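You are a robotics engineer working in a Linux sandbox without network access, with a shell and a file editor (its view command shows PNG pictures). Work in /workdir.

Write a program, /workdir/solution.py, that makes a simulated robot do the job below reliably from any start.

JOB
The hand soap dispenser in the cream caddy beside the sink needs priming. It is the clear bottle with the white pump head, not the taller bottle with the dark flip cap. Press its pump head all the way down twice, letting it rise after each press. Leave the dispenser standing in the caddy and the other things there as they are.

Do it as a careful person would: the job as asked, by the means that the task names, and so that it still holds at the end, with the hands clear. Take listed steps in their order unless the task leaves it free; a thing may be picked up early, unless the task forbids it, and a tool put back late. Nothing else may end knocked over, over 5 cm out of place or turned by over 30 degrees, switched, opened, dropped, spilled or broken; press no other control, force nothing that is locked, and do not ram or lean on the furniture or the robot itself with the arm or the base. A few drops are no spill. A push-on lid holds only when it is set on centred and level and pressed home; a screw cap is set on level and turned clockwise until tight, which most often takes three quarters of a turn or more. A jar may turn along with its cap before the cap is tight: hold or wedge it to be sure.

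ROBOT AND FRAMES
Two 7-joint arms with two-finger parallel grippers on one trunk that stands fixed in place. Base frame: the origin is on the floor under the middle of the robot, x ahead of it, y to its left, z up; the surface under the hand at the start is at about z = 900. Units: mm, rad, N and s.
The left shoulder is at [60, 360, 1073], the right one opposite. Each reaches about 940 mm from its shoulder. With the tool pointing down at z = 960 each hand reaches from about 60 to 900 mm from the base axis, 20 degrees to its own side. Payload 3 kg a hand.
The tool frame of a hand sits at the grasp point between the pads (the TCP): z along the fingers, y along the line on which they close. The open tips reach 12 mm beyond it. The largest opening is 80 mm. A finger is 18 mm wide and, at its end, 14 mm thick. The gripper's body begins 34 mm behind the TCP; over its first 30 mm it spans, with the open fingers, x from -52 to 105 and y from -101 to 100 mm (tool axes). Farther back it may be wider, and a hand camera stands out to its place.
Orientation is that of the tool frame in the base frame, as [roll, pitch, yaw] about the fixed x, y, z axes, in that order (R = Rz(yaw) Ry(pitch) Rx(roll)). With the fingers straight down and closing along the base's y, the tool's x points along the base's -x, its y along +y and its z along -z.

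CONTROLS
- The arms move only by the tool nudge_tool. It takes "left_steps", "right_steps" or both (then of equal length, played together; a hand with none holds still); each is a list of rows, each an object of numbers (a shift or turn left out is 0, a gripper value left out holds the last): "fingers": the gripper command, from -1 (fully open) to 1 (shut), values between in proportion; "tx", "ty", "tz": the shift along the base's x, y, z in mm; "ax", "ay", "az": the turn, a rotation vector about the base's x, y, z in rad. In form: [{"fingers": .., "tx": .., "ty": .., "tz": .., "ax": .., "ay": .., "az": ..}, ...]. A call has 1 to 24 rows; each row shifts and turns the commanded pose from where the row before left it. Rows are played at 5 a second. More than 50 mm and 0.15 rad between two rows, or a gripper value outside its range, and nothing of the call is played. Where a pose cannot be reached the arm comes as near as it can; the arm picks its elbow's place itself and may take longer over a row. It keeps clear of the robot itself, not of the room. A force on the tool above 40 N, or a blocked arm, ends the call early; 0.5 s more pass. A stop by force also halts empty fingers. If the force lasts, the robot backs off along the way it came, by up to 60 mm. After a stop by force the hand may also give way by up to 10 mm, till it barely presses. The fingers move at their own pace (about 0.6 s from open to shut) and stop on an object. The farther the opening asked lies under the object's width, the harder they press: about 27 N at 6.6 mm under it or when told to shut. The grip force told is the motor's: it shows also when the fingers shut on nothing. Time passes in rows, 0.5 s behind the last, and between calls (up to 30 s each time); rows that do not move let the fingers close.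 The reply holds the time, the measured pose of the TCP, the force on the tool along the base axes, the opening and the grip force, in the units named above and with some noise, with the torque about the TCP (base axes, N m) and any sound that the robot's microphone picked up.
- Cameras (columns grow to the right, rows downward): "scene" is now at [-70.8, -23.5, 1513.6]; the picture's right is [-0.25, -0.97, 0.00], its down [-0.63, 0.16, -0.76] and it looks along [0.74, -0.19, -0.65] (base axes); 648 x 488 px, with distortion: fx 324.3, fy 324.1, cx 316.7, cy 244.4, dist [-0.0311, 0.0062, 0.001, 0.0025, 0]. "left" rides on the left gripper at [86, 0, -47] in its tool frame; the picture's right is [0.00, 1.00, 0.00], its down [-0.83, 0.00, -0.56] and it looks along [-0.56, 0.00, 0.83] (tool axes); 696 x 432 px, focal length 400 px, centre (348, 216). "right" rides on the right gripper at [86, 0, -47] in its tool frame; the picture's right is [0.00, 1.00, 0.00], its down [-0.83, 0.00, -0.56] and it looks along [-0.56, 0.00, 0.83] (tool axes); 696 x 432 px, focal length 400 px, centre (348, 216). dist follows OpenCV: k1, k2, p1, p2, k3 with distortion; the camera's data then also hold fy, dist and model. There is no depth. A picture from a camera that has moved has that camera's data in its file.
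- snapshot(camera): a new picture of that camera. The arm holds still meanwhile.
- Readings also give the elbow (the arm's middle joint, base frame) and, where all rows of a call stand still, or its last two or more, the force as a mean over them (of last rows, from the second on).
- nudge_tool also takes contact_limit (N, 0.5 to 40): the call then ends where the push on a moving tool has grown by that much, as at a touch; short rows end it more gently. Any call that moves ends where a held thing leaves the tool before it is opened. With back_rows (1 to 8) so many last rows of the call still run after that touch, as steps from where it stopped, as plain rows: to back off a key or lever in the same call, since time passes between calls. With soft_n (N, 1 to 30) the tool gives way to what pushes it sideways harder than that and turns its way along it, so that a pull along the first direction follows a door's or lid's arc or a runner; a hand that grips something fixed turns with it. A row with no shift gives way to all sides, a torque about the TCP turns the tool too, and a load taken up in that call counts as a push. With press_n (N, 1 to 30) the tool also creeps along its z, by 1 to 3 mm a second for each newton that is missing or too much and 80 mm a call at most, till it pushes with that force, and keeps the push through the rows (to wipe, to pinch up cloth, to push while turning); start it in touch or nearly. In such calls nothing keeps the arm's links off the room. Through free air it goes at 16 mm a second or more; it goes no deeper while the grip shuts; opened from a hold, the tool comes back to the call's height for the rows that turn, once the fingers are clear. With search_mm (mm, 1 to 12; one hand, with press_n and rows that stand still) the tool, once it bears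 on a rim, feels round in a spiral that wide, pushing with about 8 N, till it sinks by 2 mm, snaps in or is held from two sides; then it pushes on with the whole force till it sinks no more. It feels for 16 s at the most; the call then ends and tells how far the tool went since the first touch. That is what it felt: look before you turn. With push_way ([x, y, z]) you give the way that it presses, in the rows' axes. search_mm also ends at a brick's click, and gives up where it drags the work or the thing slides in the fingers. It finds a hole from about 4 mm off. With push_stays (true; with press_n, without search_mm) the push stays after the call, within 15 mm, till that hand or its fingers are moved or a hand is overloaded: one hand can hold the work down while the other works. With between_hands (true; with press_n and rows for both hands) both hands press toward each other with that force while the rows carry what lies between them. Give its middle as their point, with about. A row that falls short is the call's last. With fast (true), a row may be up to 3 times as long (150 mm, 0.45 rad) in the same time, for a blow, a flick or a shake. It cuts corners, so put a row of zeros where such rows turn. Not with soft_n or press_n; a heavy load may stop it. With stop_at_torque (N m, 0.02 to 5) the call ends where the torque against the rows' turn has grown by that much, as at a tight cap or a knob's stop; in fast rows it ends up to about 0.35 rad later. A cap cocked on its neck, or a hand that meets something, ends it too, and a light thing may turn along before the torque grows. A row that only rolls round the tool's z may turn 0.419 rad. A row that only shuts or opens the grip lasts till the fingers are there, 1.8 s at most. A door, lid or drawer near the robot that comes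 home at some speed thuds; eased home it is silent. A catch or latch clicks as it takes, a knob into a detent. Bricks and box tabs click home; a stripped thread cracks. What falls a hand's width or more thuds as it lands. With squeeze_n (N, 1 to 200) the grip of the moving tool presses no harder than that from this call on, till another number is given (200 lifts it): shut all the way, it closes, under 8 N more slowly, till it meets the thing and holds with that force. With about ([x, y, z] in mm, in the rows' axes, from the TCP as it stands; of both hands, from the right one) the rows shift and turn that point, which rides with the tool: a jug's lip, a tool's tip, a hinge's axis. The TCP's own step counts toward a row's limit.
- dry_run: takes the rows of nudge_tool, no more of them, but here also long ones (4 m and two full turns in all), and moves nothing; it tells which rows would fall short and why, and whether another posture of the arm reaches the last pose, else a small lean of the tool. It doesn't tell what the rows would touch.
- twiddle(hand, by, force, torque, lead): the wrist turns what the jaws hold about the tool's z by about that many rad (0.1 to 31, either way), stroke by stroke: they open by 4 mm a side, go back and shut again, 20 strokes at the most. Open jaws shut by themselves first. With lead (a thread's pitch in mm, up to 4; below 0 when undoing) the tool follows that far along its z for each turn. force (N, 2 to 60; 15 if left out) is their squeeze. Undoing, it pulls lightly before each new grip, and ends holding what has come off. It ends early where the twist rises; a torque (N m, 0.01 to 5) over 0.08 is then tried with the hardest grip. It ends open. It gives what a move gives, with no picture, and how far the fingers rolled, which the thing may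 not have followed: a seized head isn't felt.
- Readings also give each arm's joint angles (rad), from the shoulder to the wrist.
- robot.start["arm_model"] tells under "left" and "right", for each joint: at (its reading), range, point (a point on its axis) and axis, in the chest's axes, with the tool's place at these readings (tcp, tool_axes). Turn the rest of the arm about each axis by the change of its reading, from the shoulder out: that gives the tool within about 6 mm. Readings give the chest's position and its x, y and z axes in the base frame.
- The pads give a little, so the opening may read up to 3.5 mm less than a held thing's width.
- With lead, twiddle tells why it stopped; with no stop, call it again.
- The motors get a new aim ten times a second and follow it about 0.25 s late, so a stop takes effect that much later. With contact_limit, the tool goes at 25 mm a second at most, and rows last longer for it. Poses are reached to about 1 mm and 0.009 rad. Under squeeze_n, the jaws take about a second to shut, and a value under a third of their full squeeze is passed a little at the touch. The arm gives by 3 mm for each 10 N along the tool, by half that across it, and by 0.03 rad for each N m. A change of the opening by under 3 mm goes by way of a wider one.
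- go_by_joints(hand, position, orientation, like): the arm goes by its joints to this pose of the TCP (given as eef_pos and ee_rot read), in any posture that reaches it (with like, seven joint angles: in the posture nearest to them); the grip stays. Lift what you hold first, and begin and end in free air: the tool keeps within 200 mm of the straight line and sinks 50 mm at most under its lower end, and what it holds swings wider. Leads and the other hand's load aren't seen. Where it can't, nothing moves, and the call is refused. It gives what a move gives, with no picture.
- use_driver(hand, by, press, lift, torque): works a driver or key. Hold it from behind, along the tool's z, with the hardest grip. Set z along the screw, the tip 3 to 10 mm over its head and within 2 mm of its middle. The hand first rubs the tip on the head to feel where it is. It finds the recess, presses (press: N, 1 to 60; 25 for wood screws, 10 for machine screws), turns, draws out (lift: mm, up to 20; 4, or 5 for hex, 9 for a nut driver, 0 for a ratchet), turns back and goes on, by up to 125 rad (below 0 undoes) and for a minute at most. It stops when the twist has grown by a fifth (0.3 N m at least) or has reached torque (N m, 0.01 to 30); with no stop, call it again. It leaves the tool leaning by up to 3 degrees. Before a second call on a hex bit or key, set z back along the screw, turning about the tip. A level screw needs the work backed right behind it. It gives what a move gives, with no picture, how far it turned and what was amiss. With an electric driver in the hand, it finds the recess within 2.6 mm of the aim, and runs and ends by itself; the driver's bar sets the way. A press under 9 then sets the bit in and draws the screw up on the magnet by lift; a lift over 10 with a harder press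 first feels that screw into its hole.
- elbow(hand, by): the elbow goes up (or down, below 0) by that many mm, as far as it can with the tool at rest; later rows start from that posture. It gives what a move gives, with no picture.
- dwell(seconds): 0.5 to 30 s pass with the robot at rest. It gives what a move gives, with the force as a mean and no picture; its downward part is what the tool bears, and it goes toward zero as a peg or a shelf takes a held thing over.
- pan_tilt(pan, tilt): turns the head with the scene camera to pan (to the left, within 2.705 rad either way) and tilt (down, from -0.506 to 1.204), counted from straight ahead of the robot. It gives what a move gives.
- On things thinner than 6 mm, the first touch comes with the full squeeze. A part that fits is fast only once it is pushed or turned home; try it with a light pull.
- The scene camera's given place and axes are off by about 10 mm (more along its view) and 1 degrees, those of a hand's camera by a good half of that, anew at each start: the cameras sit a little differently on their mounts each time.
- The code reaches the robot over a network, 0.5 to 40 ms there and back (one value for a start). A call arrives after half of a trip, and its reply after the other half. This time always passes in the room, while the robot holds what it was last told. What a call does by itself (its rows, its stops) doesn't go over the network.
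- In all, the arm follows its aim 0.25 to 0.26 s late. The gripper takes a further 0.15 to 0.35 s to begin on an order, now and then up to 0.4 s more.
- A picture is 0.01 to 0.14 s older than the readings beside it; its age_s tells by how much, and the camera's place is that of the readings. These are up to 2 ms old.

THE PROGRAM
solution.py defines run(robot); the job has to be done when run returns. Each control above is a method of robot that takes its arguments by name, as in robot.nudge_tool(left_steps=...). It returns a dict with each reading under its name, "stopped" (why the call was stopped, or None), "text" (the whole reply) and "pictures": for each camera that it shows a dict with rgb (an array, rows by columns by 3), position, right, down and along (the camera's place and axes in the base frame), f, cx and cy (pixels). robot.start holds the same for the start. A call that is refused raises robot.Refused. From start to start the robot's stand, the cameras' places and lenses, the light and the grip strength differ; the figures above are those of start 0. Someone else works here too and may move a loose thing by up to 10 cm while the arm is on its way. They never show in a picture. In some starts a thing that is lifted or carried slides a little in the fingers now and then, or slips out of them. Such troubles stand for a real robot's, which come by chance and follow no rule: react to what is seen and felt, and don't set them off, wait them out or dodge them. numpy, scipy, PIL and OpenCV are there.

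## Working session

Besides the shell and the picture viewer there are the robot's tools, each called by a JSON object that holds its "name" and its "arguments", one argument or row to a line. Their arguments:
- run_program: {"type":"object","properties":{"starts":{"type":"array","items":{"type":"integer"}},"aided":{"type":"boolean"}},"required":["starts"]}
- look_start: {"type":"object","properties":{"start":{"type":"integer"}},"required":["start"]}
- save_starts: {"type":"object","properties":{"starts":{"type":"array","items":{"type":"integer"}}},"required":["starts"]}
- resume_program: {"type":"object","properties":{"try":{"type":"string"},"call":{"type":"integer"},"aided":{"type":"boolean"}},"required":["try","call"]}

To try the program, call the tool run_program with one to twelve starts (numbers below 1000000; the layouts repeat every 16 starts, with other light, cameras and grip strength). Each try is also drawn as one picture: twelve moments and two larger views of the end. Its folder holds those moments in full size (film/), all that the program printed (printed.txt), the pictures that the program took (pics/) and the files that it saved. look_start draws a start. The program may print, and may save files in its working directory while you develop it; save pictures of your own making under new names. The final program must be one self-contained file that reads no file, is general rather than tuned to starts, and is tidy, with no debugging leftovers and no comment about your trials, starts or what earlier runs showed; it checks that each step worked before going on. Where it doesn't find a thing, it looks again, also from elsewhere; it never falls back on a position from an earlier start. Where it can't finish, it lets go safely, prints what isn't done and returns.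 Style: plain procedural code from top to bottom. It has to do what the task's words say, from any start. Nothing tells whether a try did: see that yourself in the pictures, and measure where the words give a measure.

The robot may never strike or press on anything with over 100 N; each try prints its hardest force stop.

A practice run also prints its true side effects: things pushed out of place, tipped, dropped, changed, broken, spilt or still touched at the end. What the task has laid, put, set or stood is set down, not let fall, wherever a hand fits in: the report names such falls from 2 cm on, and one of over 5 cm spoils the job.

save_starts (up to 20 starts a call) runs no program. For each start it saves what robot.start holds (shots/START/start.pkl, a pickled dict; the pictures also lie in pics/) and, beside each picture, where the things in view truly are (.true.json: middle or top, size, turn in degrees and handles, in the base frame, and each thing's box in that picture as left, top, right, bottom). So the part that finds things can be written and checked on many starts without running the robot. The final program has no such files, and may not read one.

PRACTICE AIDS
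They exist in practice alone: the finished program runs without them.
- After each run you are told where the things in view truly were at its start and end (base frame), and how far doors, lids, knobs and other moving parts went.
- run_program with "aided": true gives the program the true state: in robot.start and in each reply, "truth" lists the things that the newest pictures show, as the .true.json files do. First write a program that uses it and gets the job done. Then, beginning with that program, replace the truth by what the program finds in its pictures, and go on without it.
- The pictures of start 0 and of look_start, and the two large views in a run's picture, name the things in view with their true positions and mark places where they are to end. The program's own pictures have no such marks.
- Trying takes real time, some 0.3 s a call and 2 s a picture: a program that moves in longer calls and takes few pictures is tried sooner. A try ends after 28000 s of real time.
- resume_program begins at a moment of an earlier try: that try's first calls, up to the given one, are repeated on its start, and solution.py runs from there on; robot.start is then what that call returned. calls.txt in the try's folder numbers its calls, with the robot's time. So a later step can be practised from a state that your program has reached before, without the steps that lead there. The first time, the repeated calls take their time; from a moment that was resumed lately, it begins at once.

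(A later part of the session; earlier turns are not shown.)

{"name": "run_program", "arguments": {
  "starts": [1600,3201,4802,6403,8004,9605,11206,12807,14408,16009,17610,19211]
}}

```text
start 1600: the program ran to its end; ended at 68 s after 49 calls; force stops 0; side effects: none; picture: runs/012_start1600/film.png
truly, at the start (base frame, mm): hand soap pump middle [748.0, -11.0, 1082.0], slid to -0.0 (shut 0.0, open 11.0); flip cap middle [695.0, 17.0, 1113.0], turned to 138.0 degrees (shut 0.0, open 150.0); cleaning cloth middle [631.0, -54.0, 992.0]; tap spout middle [626.0, 603.0, 1206.0], turned to 0.0 degrees (shut 0.0, open 50.0); washing-up liquid bottle middle [674.0, -1.0, 1005.0], turned 0.0 degrees; scouring sponge middle [732.0, -85.0, 958.0]; bonsai crown middle [923.0, -55.0, 1229.0], turned to -0.0 degrees (shut 0.0, open 8.0); scouring sponge middle [735.0, -84.0, 922.0]; scouring sponge middle [665.0, 46.0, 951.0]; hand soap bottle middle [749.0, -8.0, 984.0], turned -90.0 degrees; tap lever middle [695.0, 531.0, 1042.0], turned to -0.0 degrees (shut 0.0, open 50.0); sponge cloth middle [721.0, 60.0, 963.0]
truly, at the end (base frame, mm): hand soap pump middle [748.0, -11.0, 1082.0], slid to -0.0 (shut 0.0, open 11.0); flip cap middle [695.0, 17.0, 1113.0], turned to 138.1 degrees (shut 0.0, open 150.0); bonsai crown middle [923.0, -55.0, 1229.0], turned to -0.0 degrees (shut 0.0, open 8.0); cleaning cloth middle [631.0, -54.0, 992.0]; scouring sponge middle [732.0, -85.0, 958.0]; washing-up liquid bottle middle [673.0, -1.0, 1005.0], turned 0.0 degrees; hand soap bottle middle [749.0, -8.0, 984.0], turned -90.0 degrees; tap spout middle [626.0, 603.0, 1206.0], turned to 0.0 degrees (shut 0.0, open 50.0); sink caddy middle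 [705.0, -17.0, 952.0], turned -90.0 degrees; sponge cloth middle [721.0, 60.0, 963.0]; scouring sponge middle [664.0, 46.0, 951.0]; small glass bottle middle [759.0, 66.0, 966.0], turned -90.0 degrees; potted bonsai middle [924.0, -13.0, 1044.0], turned -90.0 degrees; concrete planter middle [924.0, -13.0, 975.0], turned -90.0 degrees; tap lever middle [695.0, 531.0, 1042.0], turned to -0.0 degrees (shut 0.0, open 50.0); tap heat knob middle [697.0, 550.0, 1039.0], turned to 0.0 degrees (shut 0.0, open 70.0)
truly, parts that move: hand soap pump slides from 0 (shut) to 11 (open) mm: -0 at the start, -0 to 11 on the way, -0 at the end; flip cap turns from 0 (shut) to 150 (open) degrees: 138 at the start, 138 to 138.1 on the way, 138.1 at the end; tap spout turns from 0 (shut) to 50 (open) degrees: 0 at the start, 0 to 0 on the way, 0 at the end; bonsai crown turns from 0 (shut) to 8 (open) degrees: -0 at the start, -0 to -0 on the way, -0 at the end; tap lever turns from 0 (shut) to 50 (open) degrees: -0 at the start, -0 to -0 on the way, -0 at the end; tap heat knob turns from 0 (shut) to 70 (open) degrees: 0 at the start, 0 to 0 on the way, 0 at the end
Done: the pump head was pressed to its stop 2 times and rose after each press.

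start 3201: the program ran to its end; ended at 68 s after 48 calls; force stops 0; side effects: none; picture: runs/012_start3201/film.png
truly, at the start (base frame, mm): hand soap pump middle [798.0, -11.0, 1082.0], slid to -0.0 (shut 0.0, open 11.0); flip cap middle [745.0, 17.0, 1113.0], turned to 138.0 degrees (shut 0.0, open 150.0); tap spout middle [676.0, 603.0, 1206.0], turned to 0.0 degrees (shut 0.0, open 50.0); cleaning cloth middle [681.0, -54.0, 992.0]
truly, at the end (base frame, mm): hand soap pump middle [798.0, -11.0, 1082.0], slid to -0.0 (shut 0.0, open 11.0); flip cap middle [745.0, 17.0, 1113.0], turned to 138.1 degrees (shut 0.0, open 150.0); bonsai crown middle [973.0, -55.0, 1229.0], turned to -0.0 degrees (shut 0.0, open 8.0); cleaning cloth middle [681.0, -54.0, 992.0]; scouring sponge middle [782.0, -85.0, 958.0]; washing-up liquid bottle middle [724.0, -1.0, 1005.0], turned 0.0 degrees; hand soap bottle middle [799.0, -8.0, 984.0], turned -90.0 degrees; sink caddy middle [755.0, -17.0, 952.0], turned -90.0 degrees; sponge cloth middle [771.0, 60.0, 963.0]; scouring sponge middle [715.0, 46.0, 951.0]; potted bonsai middle [974.0, -13.0, 1044.0], turned -90.0 degrees; small glass bottle middle [810.0, 66.0, 966.0], turned -90.0 degrees; tap spout middle [676.0, 603.0, 1206.0], turned to 0.0 degrees (shut 0.0, open 50.0); concrete planter middle [974.0, -13.0, 975.0], turned -90.0 degrees; tap lever middle [745.0, 531.0, 1042.0], turned to -0.0 degrees (shut 0.0, open 50.0)
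truly, parts that move: hand soap pump slides from 0 (shut) to 11 (open) mm: -0 at the start, -0 to 11 on the way, -0 at the end; flip cap turns from 0 (shut) to 150 (open) degrees: 138 at the start, 138 to 138.1 on the way, 138.1 at the end; tap spout turns from 0 (shut) to 50 (open) degrees: 0 at the start, 0 to 0 on the way, 0 at the end; hob power key slides from 0 (shut) to 2 (open) mm: -0 at the start, -0 to -0 on the way, -0 at the end; hob minus key slides from 0 (shut) to 2 (open) mm: -0 at the start, -0 to -0 on the way, -0 at the end; tap lever turns from 0 (shut) to 50 (open) degrees: -0 at the start, -0 to -0 on the way, -0 at the end; bonsai crown turns from 0 (shut) to 8 (open) degrees: -0 at the start, -0 to -0 on the way, -0 at the end
Done: the pump head was pressed to its stop 2 times and rose after each press.

start 4802: the program ran to its end; ended at 64 s after 48 calls; force stops 0; side effects: none; picture: runs/012_start4802/film.png
truly, at the start (base frame, mm): hand soap pump middle [848.0, -11.0, 1082.0], slid to -0.0 (shut 0.0, open 11.0); cleaning cloth middle [731.0, -54.0, 992.0]; flip cap middle [795.0, 17.0, 1113.0], turned to 138.0 degrees (shut 0.0, open 150.0); tap spout middle [726.0, 603.0, 1206.0], turned to 0.0 degrees (shut 0.0, open 50.0); washing-up liquid bottle middle [774.0, -1.0, 1005.0], turned 0.0 degrees; scouring sponge middle [832.0, -85.0, 958.0]; hob power key middle [395.0, -388.0, 906.0], slid to -0.0 (shut 0.0, open 2.0); scouring sponge middle [765.0, 46.0, 951.0]
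truly, at the end (base frame, mm): hand soap pump middle [848.0, -11.0, 1082.0], slid to -0.0 (shut 0.0, open 11.0); flip cap middle [795.0, 17.0, 1113.0], turned to 138.1 degrees (shut 0.0, open 150.0); bonsai crown middle [1023.0, -55.0, 1229.0], turned to -0.0 degrees (shut 0.0, open 8.0); cleaning cloth middle [731.0, -54.0, 992.0]; scouring sponge middle [832.0, -85.0, 958.0]; washing-up liquid bottle middle [773.0, -1.0, 1005.0], turned 0.0 degrees; hand soap bottle middle [848.0, -8.0, 984.0], turned -90.0 degrees; scouring sponge middle [835.0, -84.0, 922.0]; sink caddy middle [805.0, -17.0, 952.0], turned -90.0 degrees; sponge cloth middle [821.0, 60.0, 963.0]; scouring sponge middle [764.0, 46.0, 951.0]; potted bonsai middle [1024.0, -13.0, 1044.0], turned -90.0 degrees; small glass bottle middle [860.0, 66.0, 966.0], turned -90.0 degrees; concrete planter middle [1024.0, -13.0, 975.0], turned -90.0 degrees; tap spout middle [726.0, 603.0, 1206.0], turned to 0.0 degrees (shut 0.0, open 50.0); tap lever middle [795.0, 531.0, 1042.0], turned to -0.0 degrees (shut 0.0, open 50.0)
truly, parts that move: hand soap pump slides from 0 (shut) to 11 (open) mm: -0 at the start, -0 to 11 on the way, -0 at the end; flip cap turns from 0 (shut) to 150 (open) degrees: 138 at the start, 138 to 138.1 on the way, 138.1 at the end; tap spout turns from 0 (shut) to 50 (open) degrees: 0 at the start, 0 to 0 on the way, 0 at the end; hob power key slides from 0 (shut) to 2 (open) mm: -0 at the start, -0 to -0 on the way, -0 at the end; tap lever turns from 0 (shut) to 50 (open) degrees: -0 at the start, -0 to -0 on the way, -0 at the end; bonsai crown turns from 0 (shut) to 8 (open) degrees: -0 at the start, -0 to -0 on the way, -0 at the end
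Done: the pump head was pressed to its stop 2 times and rose after each press.

start 6403: the program ran to its end; ended at 69 s after 49 calls; force stops 0; side effects: none; picture: runs/012_start6403/film.png
truly, at the start (base frame, mm): hand soap pump middle [748.0, -11.0, 1082.0], slid to -0.0 (shut 0.0, open 11.0); flip cap middle [695.0, 17.0, 1113.0], turned to 138.0 degrees (shut 0.0, open 150.0); cleaning cloth middle [631.0, -54.0, 992.0]; tap spout middle [625.0, 603.0, 1206.0], turned to 0.0 degrees (shut 0.0, open 50.0); bonsai crown middle [923.0, -54.0, 1229.0], turned to -0.0 degrees (shut 0.0, open 8.0)
truly, at the end (base frame, mm): hand soap pump middle [748.0, -11.0, 1082.0], slid to -0.0 (shut 0.0, open 11.0); flip cap middle [695.0, 17.0, 1113.0], turned to 138.1 degrees (shut 0.0, open 150.0); bonsai crown middle [923.0, -54.0, 1229.0], turned to -0.0 degrees (shut 0.0, open 8.0); cleaning cloth middle [631.0, -54.0, 992.0]; scouring sponge middle [732.0, -85.0, 958.0]; washing-up liquid bottle middle [674.0, -1.0, 1005.0], turned 0.0 degrees; hand soap bottle middle [749.0, -8.0, 984.0], turned -90.0 degrees; sink caddy middle [706.0, -17.0, 952.0], turned -90.0 degrees; sponge cloth middle [721.0, 60.0, 963.0]; scouring sponge middle [665.0, 46.0, 951.0]; tap spout middle [625.0, 603.0, 1206.0], turned to 0.0 degrees (shut 0.0, open 50.0); small glass bottle middle [760.0, 66.0, 966.0], turned -90.0 degrees; potted bonsai middle [924.0, -13.0, 1044.0], turned -90.0 degrees; concrete planter middle [924.0, -13.0, 975.0], turned -90.0 degrees; tap lever middle [695.0, 531.0, 1042.0], turned to -0.0 degrees (shut 0.0, open 50.0); tap heat knob middle [697.0, 550.0, 1039.0], turned to 0.0 degrees (shut 0.0, open 70.0)
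truly, parts that move: hand soap pump slides from 0 (shut) to 11 (open) mm: -0 at the start, -0 to 11 on the way, -0 at the end; flip cap turns from 0 (shut) to 150 (open) degrees: 138 at the start, 138 to 138.1 on the way, 138.1 at the end; tap spout turns from 0 (shut) to 50 (open) degrees: 0 at the start, 0 to 0 on the way, 0 at the end; bonsai crown turns from 0 (shut) to 8 (open) degrees: -0 at the start, -0 to -0 on the way, -0 at the end; tap lever turns from 0 (shut) to 50 (open) degrees: -0 at the start, -0 to -0 on the way, -0 at the end; tap heat knob turns from 0 (shut) to 70 (open) degrees: 0 at the start, 0 to 0 on the way, 0 at the end
Done: the pump head was pressed to its stop 2 times and rose after each press.

start 8004: the program ran to its end; ended at 69 s after 48 calls; force stops 0; side effects: none; picture: runs/012_start8004/film.png
truly, at the start (base frame, mm): hand soap pump middle [798.0, -11.0, 1082.0], slid to -0.0 (shut 0.0, open 11.0); flip cap middle [745.0, 17.0, 1113.0], turned to 138.0 degrees (shut 0.0, open 150.0); cleaning cloth middle [681.0, -54.0, 992.0]
truly, at the end (base frame, mm): hand soap pump middle [798.0, -11.0, 1082.0], slid to -0.0 (shut 0.0, open 11.0); flip cap middle [745.0, 17.0, 1113.0], turned to 138.1 degrees (shut 0.0, open 150.0); bonsai crown middle [973.0, -55.0, 1229.0], turned to -0.0 degrees (shut 0.0, open 8.0); cleaning cloth middle [681.0, -54.0, 992.0]; scouring sponge middle [782.0, -85.0, 958.0]; washing-up liquid bottle middle [723.0, -1.0, 1005.0], turned 0.0 degrees; hand soap bottle middle [799.0, -8.0, 984.0], turned -90.0 degrees; sink caddy middle [755.0, -17.0, 952.0], turned -90.0 degrees; sponge cloth middle [771.0, 60.0, 963.0]; scouring sponge middle [715.0, 46.0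, 951.0]; small glass bottle middle [810.0, 66.0, 966.0], turned -90.0 degrees; potted bonsai middle [974.0, -13.0, 1044.0], turned -90.0 degrees; concrete planter middle [974.0, -13.0, 975.0], turned -90.0 degrees; tap spout middle [676.0, 603.0, 1206.0], turned to 0.0 degrees (shut 0.0, open 50.0)
truly, parts that move: hand soap pump slides from 0 (shut) to 11 (open) mm: -0 at the start, -0 to 11 on the way, -0 at the end; flip cap turns from 0 (shut) to 150 (open) degrees: 138 at the start, 138 to 138.1 on the way, 138.1 at the end; hob power key slides from 0 (shut) to 2 (open) mm: -0 at the start, -0 to -0 on the way, -0 at the end; hob minus key slides from 0 (shut) to 2 (open) mm: -0 at the start, -0 to -0 on the way, -0 at the end; tap spout turns from 0 (shut) to 50 (open) degrees: 0 at the start, 0 to 0 on the way, 0 at the end; bonsai crown turns from 0 (shut) to 8 (open) degrees: -0 at the start, -0 to -0 on the way, -0 at the end
Done: the pump head was pressed to its stop 2 times and rose after each press.

start 9605: the program ran to its end; ended at 68 s after 48 calls; force stops 0; side effects: none; picture: runs/012_start9605/film.png
truly, at the start (base frame, mm): hand soap pump middle [848.0, -11.0, 1082.0], slid to -0.0 (shut 0.0, open 11.0); flip cap middle [795.0, 17.0, 1113.0], turned to 138.0 degrees (shut 0.0, open 150.0); washing-up liquid bottle middle [774.0, -1.0, 1005.0], turned 0.0 degrees; scouring sponge middle [765.0, 46.0, 951.0]; cleaning cloth middle [731.0, -54.0, 992.0]; sponge cloth middle [821.0, 60.0, 963.0]; small glass bottle middle [860.0, 66.0, 966.0], turned -90.0 degrees; hand soap bottle middle [849.0, -8.0, 984.0], turned -90.0 degrees
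truly, at the end (base frame, mm): hand soap pump middle [848.0, -11.0, 1082.0], slid to -0.0 (shut 0.0, open 11.0); flip cap middle [795.0, 17.0, 1113.0], turned to 138.1 degrees (shut 0.0, open 150.0); bonsai crown middle [1023.0, -55.0, 1229.0], turned to -0.0 degrees (shut 0.0, open 8.0); cleaning cloth middle [731.0, -54.0, 992.0]; scouring sponge middle [832.0, -85.0, 958.0]; washing-up liquid bottle middle [773.0, -1.0, 1005.0], turned 0.0 degrees; hand soap bottle middle [849.0, -8.0, 984.0], turned -90.0 degrees; sink caddy middle [805.0, -17.0, 952.0], turned -90.0 degrees; sponge cloth middle [821.0, 60.0, 963.0]; scouring sponge middle [764.0, 46.0, 951.0]; potted bonsai middle [1024.0, -13.0, 1044.0], turned -90.0 degrees; small glass bottle middle [860.0, 66.0, 966.0], turned -90.0 degrees; tap spout middle [726.0, 603.0, 1206.0], turned to 0.0 degrees (shut 0.0, open 50.0); concrete planter middle [1024.0, -13.0, 975.0], turned -90.0 degrees; tap lever middle [795.0, 531.0, 1042.0], turned to -0.0 degrees (shut 0.0, open 50.0); tap heat knob middle [797.0, 550.0, 1039.0], turned to 0.0 degrees (shut 0.0, open 70.0)
truly, parts that move: hand soap pump slides from 0 (shut) to 11 (open) mm: -0 at the start, -0 to 11 on the way, -0 at the end; flip cap turns from 0 (shut) to 150 (open) degrees: 138 at the start, 138 to 138.1 on the way, 138.1 at the end; hob power key slides from 0 (shut) to 2 (open) mm: -0 at the start, -0 to -0 on the way, -0 at the end; hob minus key slides from 0 (shut) to 2 (open) mm: -0 at the start, -0 to -0 on the way, -0 at the end; tap spout turns from 0 (shut) to 50 (open) degrees: 0 at the start, 0 to 0 on the way, 0 at the end; tap lever turns from 0 (shut) to 50 (open) degrees: -0 at the start, -0 to -0 on the way, -0 at the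 end; tap heat knob turns from 0 (shut) to 70 (open) degrees: 0 at the start, 0 to 0 on the way, 0 at the end; bonsai crown turns from 0 (shut) to 8 (open) degrees: -0 at the start, -0 to -0 on the way, -0 at the end
Done: the pump head was pressed to its stop 2 times and rose after each press.

start 11206: the program ran to its end; ended at 70 s after 50 calls; force stops 0; side effects: none; picture: runs/012_start11206/film.png
truly, at the start (base frame, mm): hand soap pump middle [748.0, -11.0, 1082.0], slid to -0.0 (shut 0.0, open 11.0); flip cap middle [695.0, 17.0, 1113.0], turned to 138.0 degrees (shut 0.0, open 150.0); washing-up liquid bottle middle [674.0, -1.0, 1005.0], turned 0.0 degrees; scouring sponge middle [665.0, 46.0, 951.0]; sponge cloth middle [721.0, 60.0, 963.0]; cleaning cloth middle [631.0, -54.0, 992.0]; small glass bottle middle [760.0, 66.0, 966.0], turned -90.0 degrees; hand soap bottle middle [749.0, -8.0, 984.0], turned -90.0 degrees; tap spout middle [626.0, 603.0, 1206.0], turned to 0.0 degrees (shut 0.0, open 50.0); bonsai crown middle [923.0, -55.0, 1229.0], turned to -0.0 degrees (shut 0.0, open 8.0); sink caddy middle [705.0, -17.0, 952.0], turned -90.0 degrees
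truly, at the end (base frame, mm): hand soap pump middle [748.0, -11.0, 1082.0], slid to -0.0 (shut 0.0, open 11.0); flip cap middle [695.0, 17.0, 1113.0], turned to 138.1 degrees (shut 0.0, open 150.0); bonsai crown middle [923.0, -55.0, 1229.0], turned to -0.0 degrees (shut 0.0, open 8.0); cleaning cloth middle [631.0, -54.0, 992.0]; scouring sponge middle [732.0, -85.0, 958.0]; washing-up liquid bottle middle [674.0, -1.0, 1005.0], turned 0.0 degrees; hand soap bottle middle [749.0, -8.0, 984.0], turned -90.0 degrees; tap spout middle [626.0, 603.0, 1206.0], turned to 0.0 degrees (shut 0.0, open 50.0); sink caddy middle [706.0, -17.0, 952.0], turned -90.0 degrees; sponge cloth middle [721.0, 60.0, 963.0]; scouring sponge middle [665.0, 46.0, 951.0]; potted bonsai middle [924.0, -13.0, 1044.0], turned -90.0 degrees; small glass bottle middle [760.0, 66.0, 966.0], turned -90.0 degrees; tap lever middle [695.0, 531.0, 1042.0], turned to -0.0 degrees (shut 0.0, open 50.0); concrete planter middle [924.0, -13.0, 975.0], turned -90.0 degrees; tap heat knob middle [697.0, 550.0, 1039.0], turned to 0.0 degrees (shut 0.0, open 70.0)
truly, parts that move: hand soap pump slides from 0 (shut) to 11 (open) mm: -0 at the start, -0 to 11 on the way, -0 at the end; flip cap turns from 0 (shut) to 150 (open) degrees: 138 at the start, 138 to 138.1 on the way, 138.1 at the end; tap spout turns from 0 (shut) to 50 (open) degrees: 0 at the start, 0 to 0 on the way, 0 at the end; bonsai crown turns from 0 (shut) to 8 (open) degrees: -0 at the start, -0 to -0 on the way, -0 at the end; hob power key slides from 0 (shut) to 2 (open) mm: -0 at the start, -0 to -0 on the way, -0 at the end; hob minus key slides from 0 (shut) to 2 (open) mm: -0 at the start, -0 to -0 on the way, -0 at the end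; tap lever turns from 0 (shut) to 50 (open) degrees: -0 at the start, -0 to -0 on the way, -0 at the end; tap heat knob turns from 0 (shut) to 70 (open) degrees: 0 at the start, 0 to 0 on the way, 0 at the end
Done: the pump head was pressed to its stop 2 times and rose after each press.

start 12807: the program ran to its end; ended at 67 s after 48 calls; force stops 0; side effects: none; picture: runs/012_start12807/film.png
truly, at the start (base frame, mm): hand soap pump middle [798.0, -11.0, 1082.0], slid to -0.0 (shut 0.0, open 11.0); flip cap middle [745.0, 17.0, 1113.0], turned to 138.0 degrees (shut 0.0, open 150.0); cleaning cloth middle [681.0, -54.0, 992.0]; washing-up liquid bottle middle [724.0, 0.0, 1005.0], turned 0.0 degrees
truly, at the end (base frame, mm): hand soap pump middle [798.0, -11.0, 1082.0], slid to -0.0 (shut 0.0, open 11.0); flip cap middle [745.0, 17.0, 1113.0], turned to 138.1 degrees (shut 0.0, open 150.0); bonsai crown middle [973.0, -54.0, 1229.0], turned to -0.0 degrees (shut 0.0, open 8.0); cleaning cloth middle [681.0, -54.0, 992.0]; scouring sponge middle [782.0, -85.0, 958.0]; washing-up liquid bottle middle [723.0, 0.0, 1005.0], turned 0.0 degrees; hand soap bottle middle [799.0, -8.0, 984.0], turned -90.0 degrees; sink caddy middle [755.0, -17.0, 952.0], turned -90.0 degrees; sponge cloth middle [771.0, 60.0, 963.0]; scouring sponge middle [714.0, 46.0, 951.0]; potted bonsai middle [974.0, -13.0, 1044.0], turned -90.0 degrees; small glass bottle middle [809.0, 67.0, 966.0], turned -90.0 degrees; concrete planter middle [974.0, -13.0, 975.0], turned -90.0 degrees; tap spout middle [675.0, 603.0, 1206.0], turned to 0.0 degrees (shut 0.0, open 50.0)
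truly, parts that move: hand soap pump slides from 0 (shut) to 11 (open) mm: -0 at the start, -0 to 11 on the way, -0 at the end; flip cap turns from 0 (shut) to 150 (open) degrees: 138 at the start, 138 to 138.1 on the way, 138.1 at the end; tap spout turns from 0 (shut) to 50 (open) degrees: 0 at the start, 0 to 0 on the way, 0 at the end; bonsai crown turns from 0 (shut) to 8 (open) degrees: -0 at the start, -0 to -0 on the way, -0 at the end
Done: the pump head was pressed to its stop 2 times and rose after each press.

start 14408: the program ran to its end; ended at 69 s after 49 calls; force stops 0; side effects: none; picture: runs/012_start14408/film.png
truly, at the start (base frame, mm): hand soap pump middle [848.0, -11.0, 1082.0], slid to -0.0 (shut 0.0, open 11.0); flip cap middle [795.0, 17.0, 1113.0], turned to 138.0 degrees (shut 0.0, open 150.0)
truly, at the end (base frame, mm): hand soap pump middle [848.0, -11.0, 1082.0], slid to -0.0 (shut 0.0, open 11.0); flip cap middle [795.0, 17.0, 1113.0], turned to 138.1 degrees (shut 0.0, open 150.0); bonsai crown middle [1023.0, -54.0, 1229.0], turned to -0.0 degrees (shut 0.0, open 8.0); cleaning cloth middle [731.0, -54.0, 992.0]; scouring sponge middle [832.0, -85.0, 958.0]; washing-up liquid bottle middle [773.0, -1.0, 1005.0], turned 0.0 degrees; hand soap bottle middle [848.0, -8.0, 984.0], turned -90.0 degrees; scouring sponge middle [835.0, -84.0, 922.0]; sink caddy middle [805.0, -17.0, 952.0], turned -90.0 degrees; sponge cloth middle [821.0, 60.0, 963.0]; scouring sponge middle [764.0, 46.0, 951.0]; potted bonsai middle [1024.0, -13.0, 1044.0], turned -90.0 degrees; small glass bottle middle [859.0, 66.0, 966.0], turned -90.0 degrees; concrete planter middle [1024.0, -13.0, 975.0], turned -90.0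 degrees
truly, parts that move: hand soap pump slides from 0 (shut) to 11 (open) mm: -0 at the start, -0 to 11 on the way, -0 at the end; flip cap turns from 0 (shut) to 150 (open) degrees: 138 at the start, 138 to 138.1 on the way, 138.1 at the end; hob power key slides from 0 (shut) to 2 (open) mm: -0 at the start, -0 to -0 on the way, -0 at the end; bonsai crown turns from 0 (shut) to 8 (open) degrees: -0 at the start, -0 to -0 on the way, -0 at the end
Done: the pump head was pressed to its stop 2 times and rose after each press.

start 16009: the program ran to its end; ended at 69 s after 50 calls; force stops 0; side effects: none; picture: runs/012_start16009/film.png
truly, at the start (base frame, mm): hand soap pump middle [748.0, -11.0, 1082.0], slid to -0.0 (shut 0.0, open 11.0); flip cap middle [695.0, 17.0, 1113.0], turned to 138.0 degrees (shut 0.0, open 150.0); cleaning cloth middle [631.0, -54.0, 992.0]; washing-up liquid bottle middle [674.0, 0.0, 1005.0], turned 0.0 degrees; scouring sponge middle [732.0, -85.0, 958.0]; scouring sponge middle [664.0, 46.0, 951.0]
truly, at the end (base frame, mm): hand soap pump middle [748.0, -10.0, 1082.0], slid to -0.0 (shut 0.0, open 11.0); flip cap middle [696.0, 17.0, 1113.0], turned to 138.1 degrees (shut 0.0, open 150.0); bonsai crown middle [923.0, -54.0, 1229.0], turned to -0.0 degrees (shut 0.0, open 8.0); cleaning cloth middle [632.0, -54.0, 992.0]; scouring sponge middle [732.0, -85.0, 958.0]; washing-up liquid bottle middle [674.0, -1.0, 1005.0], turned 0.0 degrees; hand soap bottle middle [749.0, -8.0, 984.0], turned -90.0 degrees; sink caddy middle [706.0, -17.0, 952.0], turned -90.0 degrees; sponge cloth middle [721.0, 60.0, 963.0]; scouring sponge middle [665.0, 46.0, 951.0]; tap spout middle [625.0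, 603.0, 1206.0], turned to 0.0 degrees (shut 0.0, open 50.0); potted bonsai middle [924.0, -13.0, 1044.0], turned -90.0 degrees; small glass bottle middle [760.0, 66.0, 966.0], turned -90.0 degrees; concrete planter middle [924.0, -13.0, 975.0], turned -90.0 degrees; tap lever middle [695.0, 531.0, 1042.0], turned to -0.0 degrees (shut 0.0, open 50.0)
truly, parts that move: hand soap pump slides from 0 (shut) to 11 (open) mm: -0 at the start, -0 to 11 on the way, -0 at the end; flip cap turns from 0 (shut) to 150 (open) degrees: 138 at the start, 138 to 138.1 on the way, 138.1 at the end; tap spout turns from 0 (shut) to 50 (open) degrees: 0 at the start, 0 to 0 on the way, 0 at the end; tap lever turns from 0 (shut) to 50 (open) degrees: -0 at the start, -0 to -0 on the way, -0 at the end; bonsai crown turns from 0 (shut) to 8 (open) degrees: -0 at the start, -0 to -0 on the way, -0 at the end
Done: the pump head was pressed to its stop 2 times and rose after each press.

start 17610: the program ran to its end; ended at 66 s after 48 calls; force stops 0; side effects: none; picture: runs/012_start17610/film.png
truly, at the start (base frame, mm): hand soap pump middle [798.0, -11.0, 1082.0], slid to -0.0 (shut 0.0, open 11.0); flip cap middle [745.0, 17.0, 1113.0], turned to 138.0 degrees (shut 0.0, open 150.0); cleaning cloth middle [681.0, -54.0, 992.0]; washing-up liquid bottle middle [724.0, 0.0, 1005.0], turned 0.0 degrees
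truly, at the end (base frame, mm): hand soap pump middle [798.0, -11.0, 1082.0], slid to -0.0 (shut 0.0, open 11.0); flip cap middle [745.0, 17.0, 1113.0], turned to 138.1 degrees (shut 0.0, open 150.0); bonsai crown middle [973.0, -54.0, 1229.0], turned to -0.0 degrees (shut 0.0, open 8.0); cleaning cloth middle [681.0, -54.0, 992.0]; scouring sponge middle [782.0, -85.0, 958.0]; washing-up liquid bottle middle [723.0, -1.0, 1005.0], turned 0.0 degrees; hand soap bottle middle [799.0, -8.0, 984.0], turned -90.0 degrees; sink caddy middle [755.0, -17.0, 952.0], turned -90.0 degrees; sponge cloth middle [771.0, 60.0, 963.0]; scouring sponge middle [714.0, 46.0, 951.0]; potted bonsai middle [974.0, -13.0, 1044.0], turned -90.0 degrees; small glass bottle middle [809.0, 66.0, 966.0], turned -90.0 degrees; tap spout middle [675.0, 603.0, 1206.0], turned to 0.0 degrees (shut 0.0, open 50.0); concrete planter middle [974.0, -13.0, 975.0], turned -90.0 degrees
truly, parts that move: hand soap pump slides from 0 (shut) to 11 (open) mm: -0 at the start, -0 to 11 on the way, -0 at the end; flip cap turns from 0 (shut) to 150 (open) degrees: 138 at the start, 138 to 138.1 on the way, 138.1 at the end; hob power key slides from 0 (shut) to 2 (open) mm: -0 at the start, -0 to -0 on the way, -0 at the end; tap spout turns from 0 (shut) to 50 (open) degrees: 0 at the start, 0 to 0 on the way, 0 at the end; bonsai crown turns from 0 (shut) to 8 (open) degrees: -0 at the start, -0 to -0 on the way, -0 at the end
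Done: the pump head was pressed to its stop 2 times and rose after each press.

start 19211: the program ran to its end; ended at 68 s after 48 calls; force stops 0; side effects: none; picture: runs/012_start19211/film.png
truly, at the start (base frame, mm): hand soap pump middle [848.0, -11.0, 1082.0], slid to -0.0 (shut 0.0, open 11.0); flip cap middle [795.0, 17.0, 1113.0], turned to 138.0 degrees (shut 0.0, open 150.0); cleaning cloth middle [731.0, -54.0, 992.0]; hob power key middle [395.0, -388.0, 906.0], slid to -0.0 (shut 0.0, open 2.0); hob minus key middle [395.0, -428.0, 906.0], slid to -0.0 (shut 0.0, open 2.0); hob plus key middle [395.0, -468.0, 906.0], slid to -0.0 (shut 0.0, open 2.0); washing-up liquid bottle middle [774.0, -1.0, 1005.0], turned 0.0 degrees
truly, at the end (base frame, mm): hand soap pump middle [848.0, -11.0, 1082.0], slid to -0.0 (shut 0.0, open 11.0); flip cap middle [795.0, 17.0, 1113.0], turned to 138.1 degrees (shut 0.0, open 150.0); bonsai crown middle [1023.0, -55.0, 1229.0], turned to -0.0 degrees (shut 0.0, open 8.0); cleaning cloth middle [731.0, -54.0, 992.0]; scouring sponge middle [832.0, -85.0, 958.0]; washing-up liquid bottle middle [773.0, -1.0, 1005.0], turned 0.0 degrees; hand soap bottle middle [848.0, -8.0, 984.0], turned -90.0 degrees; scouring sponge middle [835.0, -84.0, 922.0]; sink caddy middle [805.0, -17.0, 952.0], turned -90.0 degrees; sponge cloth middle [821.0, 60.0, 963.0]; scouring sponge middle [764.0, 46.0, 951.0]; potted bonsai middle [1024.0, -13.0, 1044.0], turned -90.0 degrees; small glass bottle middle [859.0, 66.0, 966.0], turned -90.0 degrees; concrete planter middle [1024.0, -13.0, 975.0], turned -90.0 degrees; tap spout middle [726.0, 603.0, 1206.0], turned to 0.0 degrees (shut 0.0, open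 50.0)
truly, parts that move: hand soap pump slides from 0 (shut) to 11 (open) mm: -0 at the start, -0 to 11 on the way, -0 at the end; flip cap turns from 0 (shut) to 150 (open) degrees: 138 at the start, 138 to 138.1 on the way, 138.1 at the end; hob power key slides from 0 (shut) to 2 (open) mm: -0 at the start, -0 to -0 on the way, -0 at the end; hob minus key slides from 0 (shut) to 2 (open) mm: -0 at the start, -0 to -0 on the way, -0 at the end; hob plus key slides from 0 (shut) to 2 (open) mm: -0 at the start, -0 to -0 on the way, -0 at the end; tap spout turns from 0 (shut) to 50 (open) degrees: 0 at the start, 0 to 0 on the way, 0 at the end; bonsai crown turns from 0 (shut) to 8 (open) degrees: -0 at the start, -0 to -0 on the way, -0 at the end
Done: the pump head was pressed to its stop 2 times and rose after each press.
```

{"name": "run_program", "arguments": {
  "starts": [320012,480013,640014,800015,555555,917283]
}}

```text
start 320012: the program ran to its end; ended at 67 s after 48 calls; force stops 0; side effects: none; picture: runs/013_start320012/film.png
truly, at the start (base frame, mm): hand soap pump middle [798.0, -11.0, 1082.0], slid to -0.0 (shut 0.0, open 11.0); flip cap middle [745.0, 17.0, 1113.0], turned to 138.0 degrees (shut 0.0, open 150.0); tap spout middle [676.0, 603.0, 1206.0], turned to 0.0 degrees (shut 0.0, open 50.0); washing-up liquid bottle middle [724.0, -1.0, 1005.0], turned 0.0 degrees; scouring sponge middle [715.0, 46.0, 951.0]; sponge cloth middle [771.0, 60.0, 963.0]; cleaning cloth middle [681.0, -54.0, 992.0]
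truly, at the end (base frame, mm): hand soap pump middle [798.0, -11.0, 1082.0], slid to -0.0 (shut 0.0, open 11.0); flip cap middle [745.0, 17.0, 1113.0], turned to 138.1 degrees (shut 0.0, open 150.0); bonsai crown middle [973.0, -55.0, 1229.0], turned to -0.0 degrees (shut 0.0, open 8.0); cleaning cloth middle [681.0, -54.0, 992.0]; scouring sponge middle [782.0, -85.0, 958.0]; washing-up liquid bottle middle [723.0, -1.0, 1005.0], turned 0.0 degrees; hand soap bottle middle [799.0, -8.0, 984.0], turned -90.0 degrees; tap spout middle [676.0, 603.0, 1206.0], turned to 0.0 degrees (shut 0.0, open 50.0); sink caddy middle [755.0, -17.0, 952.0], turned -90.0 degrees; sponge cloth middle [771.0, 60.0, 963.0]; scouring sponge middle [714.0, 46.0, 951.0]; potted bonsai middle [974.0, -13.0, 1044.0], turned -90.0 degrees; small glass bottle middle [809.0, 66.0, 966.0], turned -90.0 degrees; concrete planter middle [974.0, -13.0, 975.0], turned -90.0 degrees; tap lever middle [745.0, 531.0, 1042.0], turned to -0.0 degrees (shut 0.0, open 50.0); tap heat knob middle [747.0, 550.0, 1039.0], turned to 0.0 degrees (shut 0.0, open 70.0)
truly, parts that move: hand soap pump slides from 0 (shut) to 11 (open) mm: -0 at the start, -0 to 11 on the way, -0 at the end; flip cap turns from 0 (shut) to 150 (open) degrees: 138 at the start, 138 to 138.1 on the way, 138.1 at the end; tap spout turns from 0 (shut) to 50 (open) degrees: 0 at the start, 0 to 0 on the way, 0 at the end; hob power key slides from 0 (shut) to 2 (open) mm: -0 at the start, -0 to -0 on the way, -0 at the end; tap lever turns from 0 (shut) to 50 (open) degrees: -0 at the start, -0 to -0 on the way, -0 at the end; tap heat knob turns from 0 (shut) to 70 (open) degrees: 0 at the start, 0 to 0 on the way, 0 at the end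; bonsai crown turns from 0 (shut) to 8 (open) degrees: -0 at the start, -0 to -0 on the way, -0 at the end
Done: the pump head was pressed to its stop 2 times and rose after each press.

start 480013: the program ran to its end; ended at 66 s after 48 calls; force stops 0; side effects: none; picture: runs/013_start480013/film.png
truly, at the start (base frame, mm): hand soap pump middle [848.0, -11.0, 1082.0], slid to -0.0 (shut 0.0, open 11.0); cleaning cloth middle [731.0, -54.0, 992.0]; flip cap middle [795.0, 17.0, 1113.0], turned to 138.0 degrees (shut 0.0, open 150.0); washing-up liquid bottle middle [774.0, -1.0, 1005.0], turned 0.0 degrees
truly, at the end (base frame, mm): hand soap pump middle [848.0, -11.0, 1082.0], slid to -0.0 (shut 0.0, open 11.0); flip cap middle [796.0, 17.0, 1113.0], turned to 138.1 degrees (shut 0.0, open 150.0); bonsai crown middle [1023.0, -55.0, 1229.0], turned to -0.0 degrees (shut 0.0, open 8.0); cleaning cloth middle [731.0, -54.0, 992.0]; scouring sponge middle [832.0, -85.0, 958.0]; washing-up liquid bottle middle [774.0, -1.0, 1005.0], turned 0.0 degrees; hand soap bottle middle [849.0, -8.0, 984.0], turned -90.0 degrees; scouring sponge middle [835.0, -84.0, 922.0]; sink caddy middle [806.0, -17.0, 952.0], turned -90.0 degrees; sponge cloth middle [821.0, 60.0, 963.0]; scouring sponge middle [765.0, 46.0, 951.0]; small glass bottle middle [860.0, 66.0, 966.0], turned -90.0 degrees; potted bonsai middle [1024.0, -13.0, 1044.0], turned -90.0 degrees; concrete planter middle [1024.0, -13.0, 975.0], turned -90.0 degrees; tap spout middle [726.0, 603.0, 1206.0], turned to 0.0 degrees (shut 0.0, open 50.0)
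truly, parts that move: hand soap pump slides from 0 (shut) to 11 (open) mm: -0 at the start, -0 to 11 on the way, -0 at the end; flip cap turns from 0 (shut) to 150 (open) degrees: 138 at the start, 138 to 138.1 on the way, 138.1 at the end; hob power key slides from 0 (shut) to 2 (open) mm: -0 at the start, -0 to -0 on the way, -0 at the end; hob minus key slides from 0 (shut) to 2 (open) mm: -0 at the start, -0 to -0 on the way, -0 at the end; tap spout turns from 0 (shut) to 50 (open) degrees: 0 at the start, 0 to 0 on the way, 0 at the end; bonsai crown turns from 0 (shut) to 8 (open) degrees: -0 at the start, -0 to -0 on the way, -0 at the end
Done: the pump head was pressed to its stop 2 times and rose after each press.

start 640014: the program ran to its end; ended at 67 s after 48 calls; force stops 0; side effects: none; picture: runs/013_start640014/film.png
truly, at the start (base frame, mm): hand soap pump middle [848.0, -11.0, 1082.0], slid to -0.0 (shut 0.0, open 11.0); cleaning cloth middle [731.0, -54.0, 992.0]; flip cap middle [795.0, 17.0, 1113.0], turned to 138.0 degrees (shut 0.0, open 150.0); hob power key middle [395.0, -388.0, 906.0], slid to -0.0 (shut 0.0, open 2.0); washing-up liquid bottle middle [774.0, 0.0, 1005.0], turned 0.0 degrees
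truly, at the end (base frame, mm): hand soap pump middle [848.0, -11.0, 1082.0], slid to -0.0 (shut 0.0, open 11.0); flip cap middle [795.0, 17.0, 1113.0], turned to 138.1 degrees (shut 0.0, open 150.0); bonsai crown middle [1023.0, -54.0, 1229.0], turned to -0.0 degrees (shut 0.0, open 8.0); cleaning cloth middle [731.0, -54.0, 992.0]; scouring sponge middle [832.0, -85.0, 958.0]; washing-up liquid bottle middle [773.0, -1.0, 1005.0], turned 0.0 degrees; hand soap bottle middle [848.0, -8.0, 984.0], turned -90.0 degrees; scouring sponge middle [835.0, -84.0, 922.0]; sink caddy middle [805.0, -17.0, 952.0], turned -90.0 degrees; sponge cloth middle [821.0, 60.0, 963.0]; scouring sponge middle [764.0, 46.0, 951.0]; potted bonsai middle [1024.0, -13.0, 1044.0], turned -90.0 degrees; small glass bottle middle [859.0, 66.0, 966.0], turned -90.0 degrees; concrete planter middle [1024.0, -13.0, 975.0], turned -90.0 degrees
truly, parts that move: hand soap pump slides from 0 (shut) to 11 (open) mm: -0 at the start, -0 to 11 on the way, -0 at the end; flip cap turns from 0 (shut) to 150 (open) degrees: 138 at the start, 138 to 138.1 on the way, 138.1 at the end; hob power key slides from 0 (shut) to 2 (open) mm: -0 at the start, -0 to -0 on the way, -0 at the end; hob minus key slides from 0 (shut) to 2 (open) mm: -0 at the start, -0 to -0 on the way, -0 at the end; bonsai crown turns from 0 (shut) to 8 (open) degrees: -0 at the start, -0 to -0 on the way, -0 at the end
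Done: the pump head was pressed to its stop 2 times and rose after each press.

start 800015: the program ran to its end; ended at 65 s after 48 calls; force stops 0; side effects: none; picture: runs/013_start800015/film.png
truly, at the start (base frame, mm): hand soap pump middle [848.0, -11.0, 1082.0], slid to -0.0 (shut 0.0, open 11.0); flip cap middle [795.0, 17.0, 1113.0], turned to 138.0 degrees (shut 0.0, open 150.0); cleaning cloth middle [731.0, -54.0, 992.0]
truly, at the end (base frame, mm): hand soap pump middle [848.0, -10.0, 1082.0], slid to -0.0 (shut 0.0, open 11.0); flip cap middle [795.0, 17.0, 1113.0], turned to 138.1 degrees (shut 0.0, open 150.0); bonsai crown middle [1023.0, -54.0, 1229.0], turned to -0.0 degrees (shut 0.0, open 8.0); cleaning cloth middle [731.0, -54.0, 992.0]; scouring sponge middle [832.0, -85.0, 958.0]; washing-up liquid bottle middle [774.0, 0.0, 1005.0], turned 0.0 degrees; hand soap bottle middle [849.0, -8.0, 984.0], turned -90.0 degrees; scouring sponge middle [835.0, -84.0, 922.0]; sink caddy middle [806.0, -17.0, 952.0], turned -90.0 degrees; sponge cloth middle [821.0, 60.0, 963.0]; scouring sponge middle [765.0, 46.0, 951.0]; potted bonsai middle [1024.0, -13.0, 1044.0], turned -90.0 degrees; small glass bottle middle [860.0, 67.0, 966.0], turned -90.0 degrees; concrete planter middle [1024.0, -13.0, 975.0], turned -90.0 degrees; tap spout middle [725.0, 603.0, 1206.0], turned to 0.0 degrees (shut 0.0, open 50.0)
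truly, parts that move: hand soap pump slides from 0 (shut) to 11 (open) mm: -0 at the start, -0 to 11 on the way, -0 at the end; flip cap turns from 0 (shut) to 150 (open) degrees: 138 at the start, 138 to 138.1 on the way, 138.1 at the end; hob power key slides from 0 (shut) to 2 (open) mm: -0 at the start, -0 to -0 on the way, -0 at the end; tap spout turns from 0 (shut) to 50 (open) degrees: 0 at the start, 0 to 0 on the way, 0 at the end; bonsai crown turns from 0 (shut) to 8 (open) degrees: -0 at the start, -0 to -0 on the way, -0 at the end
Done: the pump head was pressed to its stop 2 times and rose after each press.

start 555555: the program ran to its end; ended at 69 s after 50 calls; force stops 0; side effects: none; picture: runs/013_start555555/film.png
truly, at the start (base frame, mm): hand soap pump middle [748.0, -11.0, 1082.0], slid to -0.0 (shut 0.0, open 11.0); flip cap middle [695.0, 17.0, 1113.0], turned to 138.0 degrees (shut 0.0, open 150.0); cleaning cloth middle [631.0, -54.0, 992.0]
truly, at the end (base frame, mm): hand soap pump middle [748.0, -11.0, 1082.0], slid to -0.0 (shut 0.0, open 11.0); flip cap middle [695.0, 17.0, 1113.0], turned to 138.1 degrees (shut 0.0, open 150.0); bonsai crown middle [923.0, -55.0, 1229.0], turned to -0.0 degrees (shut 0.0, open 8.0); cleaning cloth middle [631.0, -54.0, 992.0]; scouring sponge middle [732.0, -85.0, 958.0]; washing-up liquid bottle middle [673.0, -1.0, 1005.0], turned 0.0 degrees; hand soap bottle middle [748.0, -8.0, 984.0], turned -89.0 degrees; sink caddy middle [705.0, -17.0, 952.0], turned -90.0 degrees; sponge cloth middle [721.0, 60.0, 963.0]; scouring sponge middle [664.0, 46.0, 951.0]; small glass bottle middle [759.0, 66.0, 966.0], turned -90.0 degrees; potted bonsai middle [924.0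, -13.0, 1044.0], turned -90.0 degrees; concrete planter middle [924.0, -13.0, 975.0], turned -90.0 degrees; tap spout middle [626.0, 603.0, 1206.0], turned to 0.0 degrees (shut 0.0, open 50.0)
truly, parts that move: hand soap pump slides from 0 (shut) to 11 (open) mm: -0 at the start, -0 to 11 on the way, -0 at the end; flip cap turns from 0 (shut) to 150 (open) degrees: 138 at the start, 138 to 138.1 on the way, 138.1 at the end; bonsai crown turns from 0 (shut) to 8 (open) degrees: -0 at the start, -0 to -0 on the way, -0 at the end; tap spout turns from 0 (shut) to 50 (open) degrees: 0 at the start, 0 to 0 on the way, 0 at the end
Done: the pump head was pressed to its stop 2 times and rose after each press.

start 917283: the program ran to its end; ended at 67 s after 48 calls; force stops 0; side effects: none; picture: runs/013_start917283/film.png
truly, at the start (base frame, mm): hand soap pump middle [748.0, -11.0, 1082.0], slid to -0.0 (shut 0.0, open 11.0); flip cap middle [695.0, 17.0, 1113.0], turned to 138.0 degrees (shut 0.0, open 150.0); cleaning cloth middle [631.0, -54.0, 992.0]; scouring sponge middle [732.0, -85.0, 958.0]; bonsai crown middle [923.0, -55.0, 1229.0], turned to -0.0 degrees (shut 0.0, open 8.0); washing-up liquid bottle middle [674.0, -1.0, 1005.0], turned 0.0 degrees
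truly, at the end (base frame, mm): hand soap pump middle [748.0, -11.0, 1082.0], slid to -0.0 (shut 0.0, open 11.0); flip cap middle [695.0, 17.0, 1113.0], turned to 138.1 degrees (shut 0.0, open 150.0); bonsai crown middle [923.0, -55.0, 1229.0], turned to -0.0 degrees (shut 0.0, open 8.0); cleaning cloth middle [631.0, -54.0, 992.0]; scouring sponge middle [732.0, -85.0, 958.0]; washing-up liquid bottle middle [674.0, -1.0, 1005.0], turned 0.0 degrees; hand soap bottle middle [749.0, -8.0, 984.0], turned -90.0 degrees; sink caddy middle [705.0, -17.0, 952.0], turned -90.0 degrees; sponge cloth middle [721.0, 60.0, 963.0]; scouring sponge middle [665.0, 46.0, 951.0]; tap spout middle [626.0, 603.0, 1206.0], turned to 0.0 degrees (shut 0.0, open 50.0); potted bonsai middle [924.0, -13.0, 1044.0], turned -90.0 degrees; small glass bottle middle [760.0, 66.0, 966.0], turned -90.0 degrees; concrete planter middle [924.0, -13.0, 975.0], turned -90.0 degrees
truly, parts that move: hand soap pump slides from 0 (shut) to 11 (open) mm: -0 at the start, -0 to 11 on the way, -0 at the end; flip cap turns from 0 (shut) to 150 (open) degrees: 138 at the start, 138 to 138.1 on the way, 138.1 at the end; bonsai crown turns from 0 (shut) to 8 (open) degrees: -0 at the start, -0 to -0 on the way, -0 at the end; tap spout turns from 0 (shut) to 50 (open) degrees: 0 at the start, 0 to 0 on the way, 0 at the end
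Done: the pump head was pressed to its stop 2 times and rose after each press.
```

```bash
cd /workdir; python dev/margins.py runs/012_* runs/013_*; python - <<'E'
from PIL import Image, ImageDraw
import glob
ds=sorted(glob.glob('runs/012_*'))+sorted(glob.glob('runs/013_*'))
w,h=250,200
M=Image.new('RGB',(w*6,h*((len(ds)+2)//3)))
for i,d in enumerate(ds):
    fs=sorted(glob.glob(d+'/pics/*_right.png'))[-2:]
    for j,f in enumerate(fs):
        im=Image.open(f).convert('RGB').crop((30,70,430,390)).resize((w,h));ImageDraw.Draw(im).text((3,3),f'{d[14:]} after {j+1}',fill='red')
        M.paste(im,(w*(2*(i%3)+j),h*(i//3)))
M.save('dev/a.png')
for d in ds:
    c=[l.split()[-1][0] for l in open(d+'/calls.txt')];print(d[14:],''.join(c)[-22:],end=' | ')
E
```

```text
012_start11206   cad[-58   8] n66 w0.34 c0.36 cap0.55 err[0.8 0.3 1. ] st0.36 stcap0.47(0.14) up 0.41/0.45/+0.0 0.40/0.45/-0.5 0.42/0.45/-1.0
012_start12807   cad[-75  24] n81 w0.33 c0.35 cap0.58 err[ 1.2 -1.6 -1. ] st0.35 stcap0.39(0.14) up 0.40/0.39/+2.0 0.41/0.40/+1.0 0.41/0.42/-0.5
012_start14408   cad[-92   5] n90 w0.36 c0.37 cap0.53 err[-1.   0.   0.5] st0.36 stcap0.35(0.12) up 0.39/0.40/+0.5 0.39/0.39/+0.0 0.39/0.39/+0.0
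012_start1600    cad[-79  20] n91 w0.33 c0.36 cap0.54 err[-1.1 -0.   1. ] st0.45 stcap0.31(0.13) up 0.34/0.40/+2.0 0.38/0.39/+0.5 0.40/0.41/+1.0
012_start16009   cad[-86  34] n77 w0.35 c0.35 cap0.57 err[-2. -0.  0.] st0.33 stcap0.43(0.17) up 0.37/0.38/+0.5 0.37/0.36/+0.0 0.36/0.37/+0.0
012_start17610   cad[-92   5] n83 w0.37 c0.36 cap0.56 err[-0.6 -0.8 -0.5] st0.37 stcap0.46(0.15) up 0.42/0.43/-0.5 0.42/0.41/+0.0 0.42/0.40/-0.5
012_start19211   cad[-69  12] n90 w0.38 c0.39 cap0.56 err[ 0.7 -0.3  1.5] st0.36 stcap0.35(0.14) up 0.39/0.41/+0.0 0.41/0.38/+0.0 0.40/0.42/+0.0
012_start3201    cad[-72  12] n104 w0.32 c0.36 cap0.55 err[-1.6  0.7  1. ] st0.39 stcap0.41(0.17) up 0.42/0.35/-1.0 0.40/0.33/-1.0 0.38/0.34/-1.0
012_start4802    cad[-60  -4] n62 w0.37 c0.39 cap0.54 err[-0.6 -0.8 -0.5] st0.36 stcap0.47(0.17) up 0.40/0.36/+0.0 0.40/0.36/-0.5 0.39/0.39/+0.0
012_start6403    cad[-69  23] n86 w0.35 c0.36 cap0.59 err[-0.7 -0.4  0. ] st0.37 stcap0.46(0.10) up 0.44/0.46/-1.0 0.44/0.43/-1.0 0.44/0.46/-1.0
012_start8004    cad[-67   5] n82 w0.34 c0.39 cap0.51 err[-1. -1. -2.] st0.36 stcap0.35(0.20) up 0.37/0.36/+0.0 0.36/0.35/+0.0 0.35/0.34/+0.0
012_start9605    cad[-96 -11] n82 w0.36 c0.39 cap0.54 err[ 0.7 -0.3  0. ] st0.40 stcap0.47(0.14) up 0.39/0.44/+0.0 0.39/0.45/-0.5 0.41/0.44/+0.0
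013_start320012  cad[-91  29] n83 w0.34 c0.34 cap0.58 err[-1.4 -0.1 -1. ] st0.35 stcap0.44(0.18) up 0.39/0.44/+0.5 0.40/0.41/+0.5 0.38/0.43/-1.0
013_start480013  cad[-80   3] n64 w0.37 c0.36 cap0.55 err[-0.3 -1.2 -1. ] st0.36 stcap0.42(0.17) up 0.40/0.41/-1.0 0.41/0.41/+1.0 0.40/0.41/+1.0
013_start555555  cad[-71  11] n90 w0.38 c0.40 cap0.53 err[-1.6  1.7  0.5] st0.37 stcap0.43(0.18) up 0.40/0.42/-0.5 0.42/0.43/-0.5 0.39/0.41/+1.0
013_start640014  cad[-66   8] n82 w0.37 c0.38 cap0.56 err[-1.  -1.2 -0.5] st0.40 stcap0.48(0.16) up 0.42/0.43/+0.5 0.42/0.41/+0.5 0.42/0.43/+0.5
013_start800015  cad[-32   9] n76 w0.33 c0.33 cap0.56 err[-0.9  0.5  0. ] st0.37 stcap0.45(0.18) up 0.40/0.35/-0.5 0.38/0.36/-0.5 0.40/0.34/+0.0
013_start917283  cad[-69  40] n94 w0.34 c0.34 cap0.57 err[-0.8  0.8  1. ] st0.36 stcap0.48(0.09) up 0.43/0.43/+1.0 0.45/0.42/+0.5 0.44/0.43/+0.5
11206 nnsnnnnnnnsnnnnnnnnsdn | 12807 sdnsnnnnnnnsnnnnnnnsdn | 14408 dnsnnnnnnnnsnnnnnnnsdn | 1600 dnsnnnnnnnnsnnnnnnnsdn | 16009 nnsnnnnnnnnsnnnnnnnsdn | 17610 sdnsnnnnnnnsnnnnnnnsdn | 19211 sdnsnnnnnnnsnnnnnnnsdn | 3201 sdnsnnnnnnnsnnnnnnnsdn | 4802 sdnsnnnnnnnsnnnnnnnsdn | 6403 dnnsnnnnnnnsnnnnnnnsdn | 8004 sdnsnnnnnnnsnnnnnnnsdn | 9605 sdnsnnnnnnnsnnnnnnnsdn | 320012 sdnsnnnnnnnsnnnnnnnsdn | 480013 sdnsnnnnnnnsnnnnnnnsdn | 555555 nsnnnnnnnnsnnnnnnnnsdn | 640014 sdnsnnnnnnnsnnnnnnnsdn | 800015 sdnsnnnnnnnsnnnnnnnsdn | 917283 sdnsnnnnnnnsnnnnnnnsdn | 
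```

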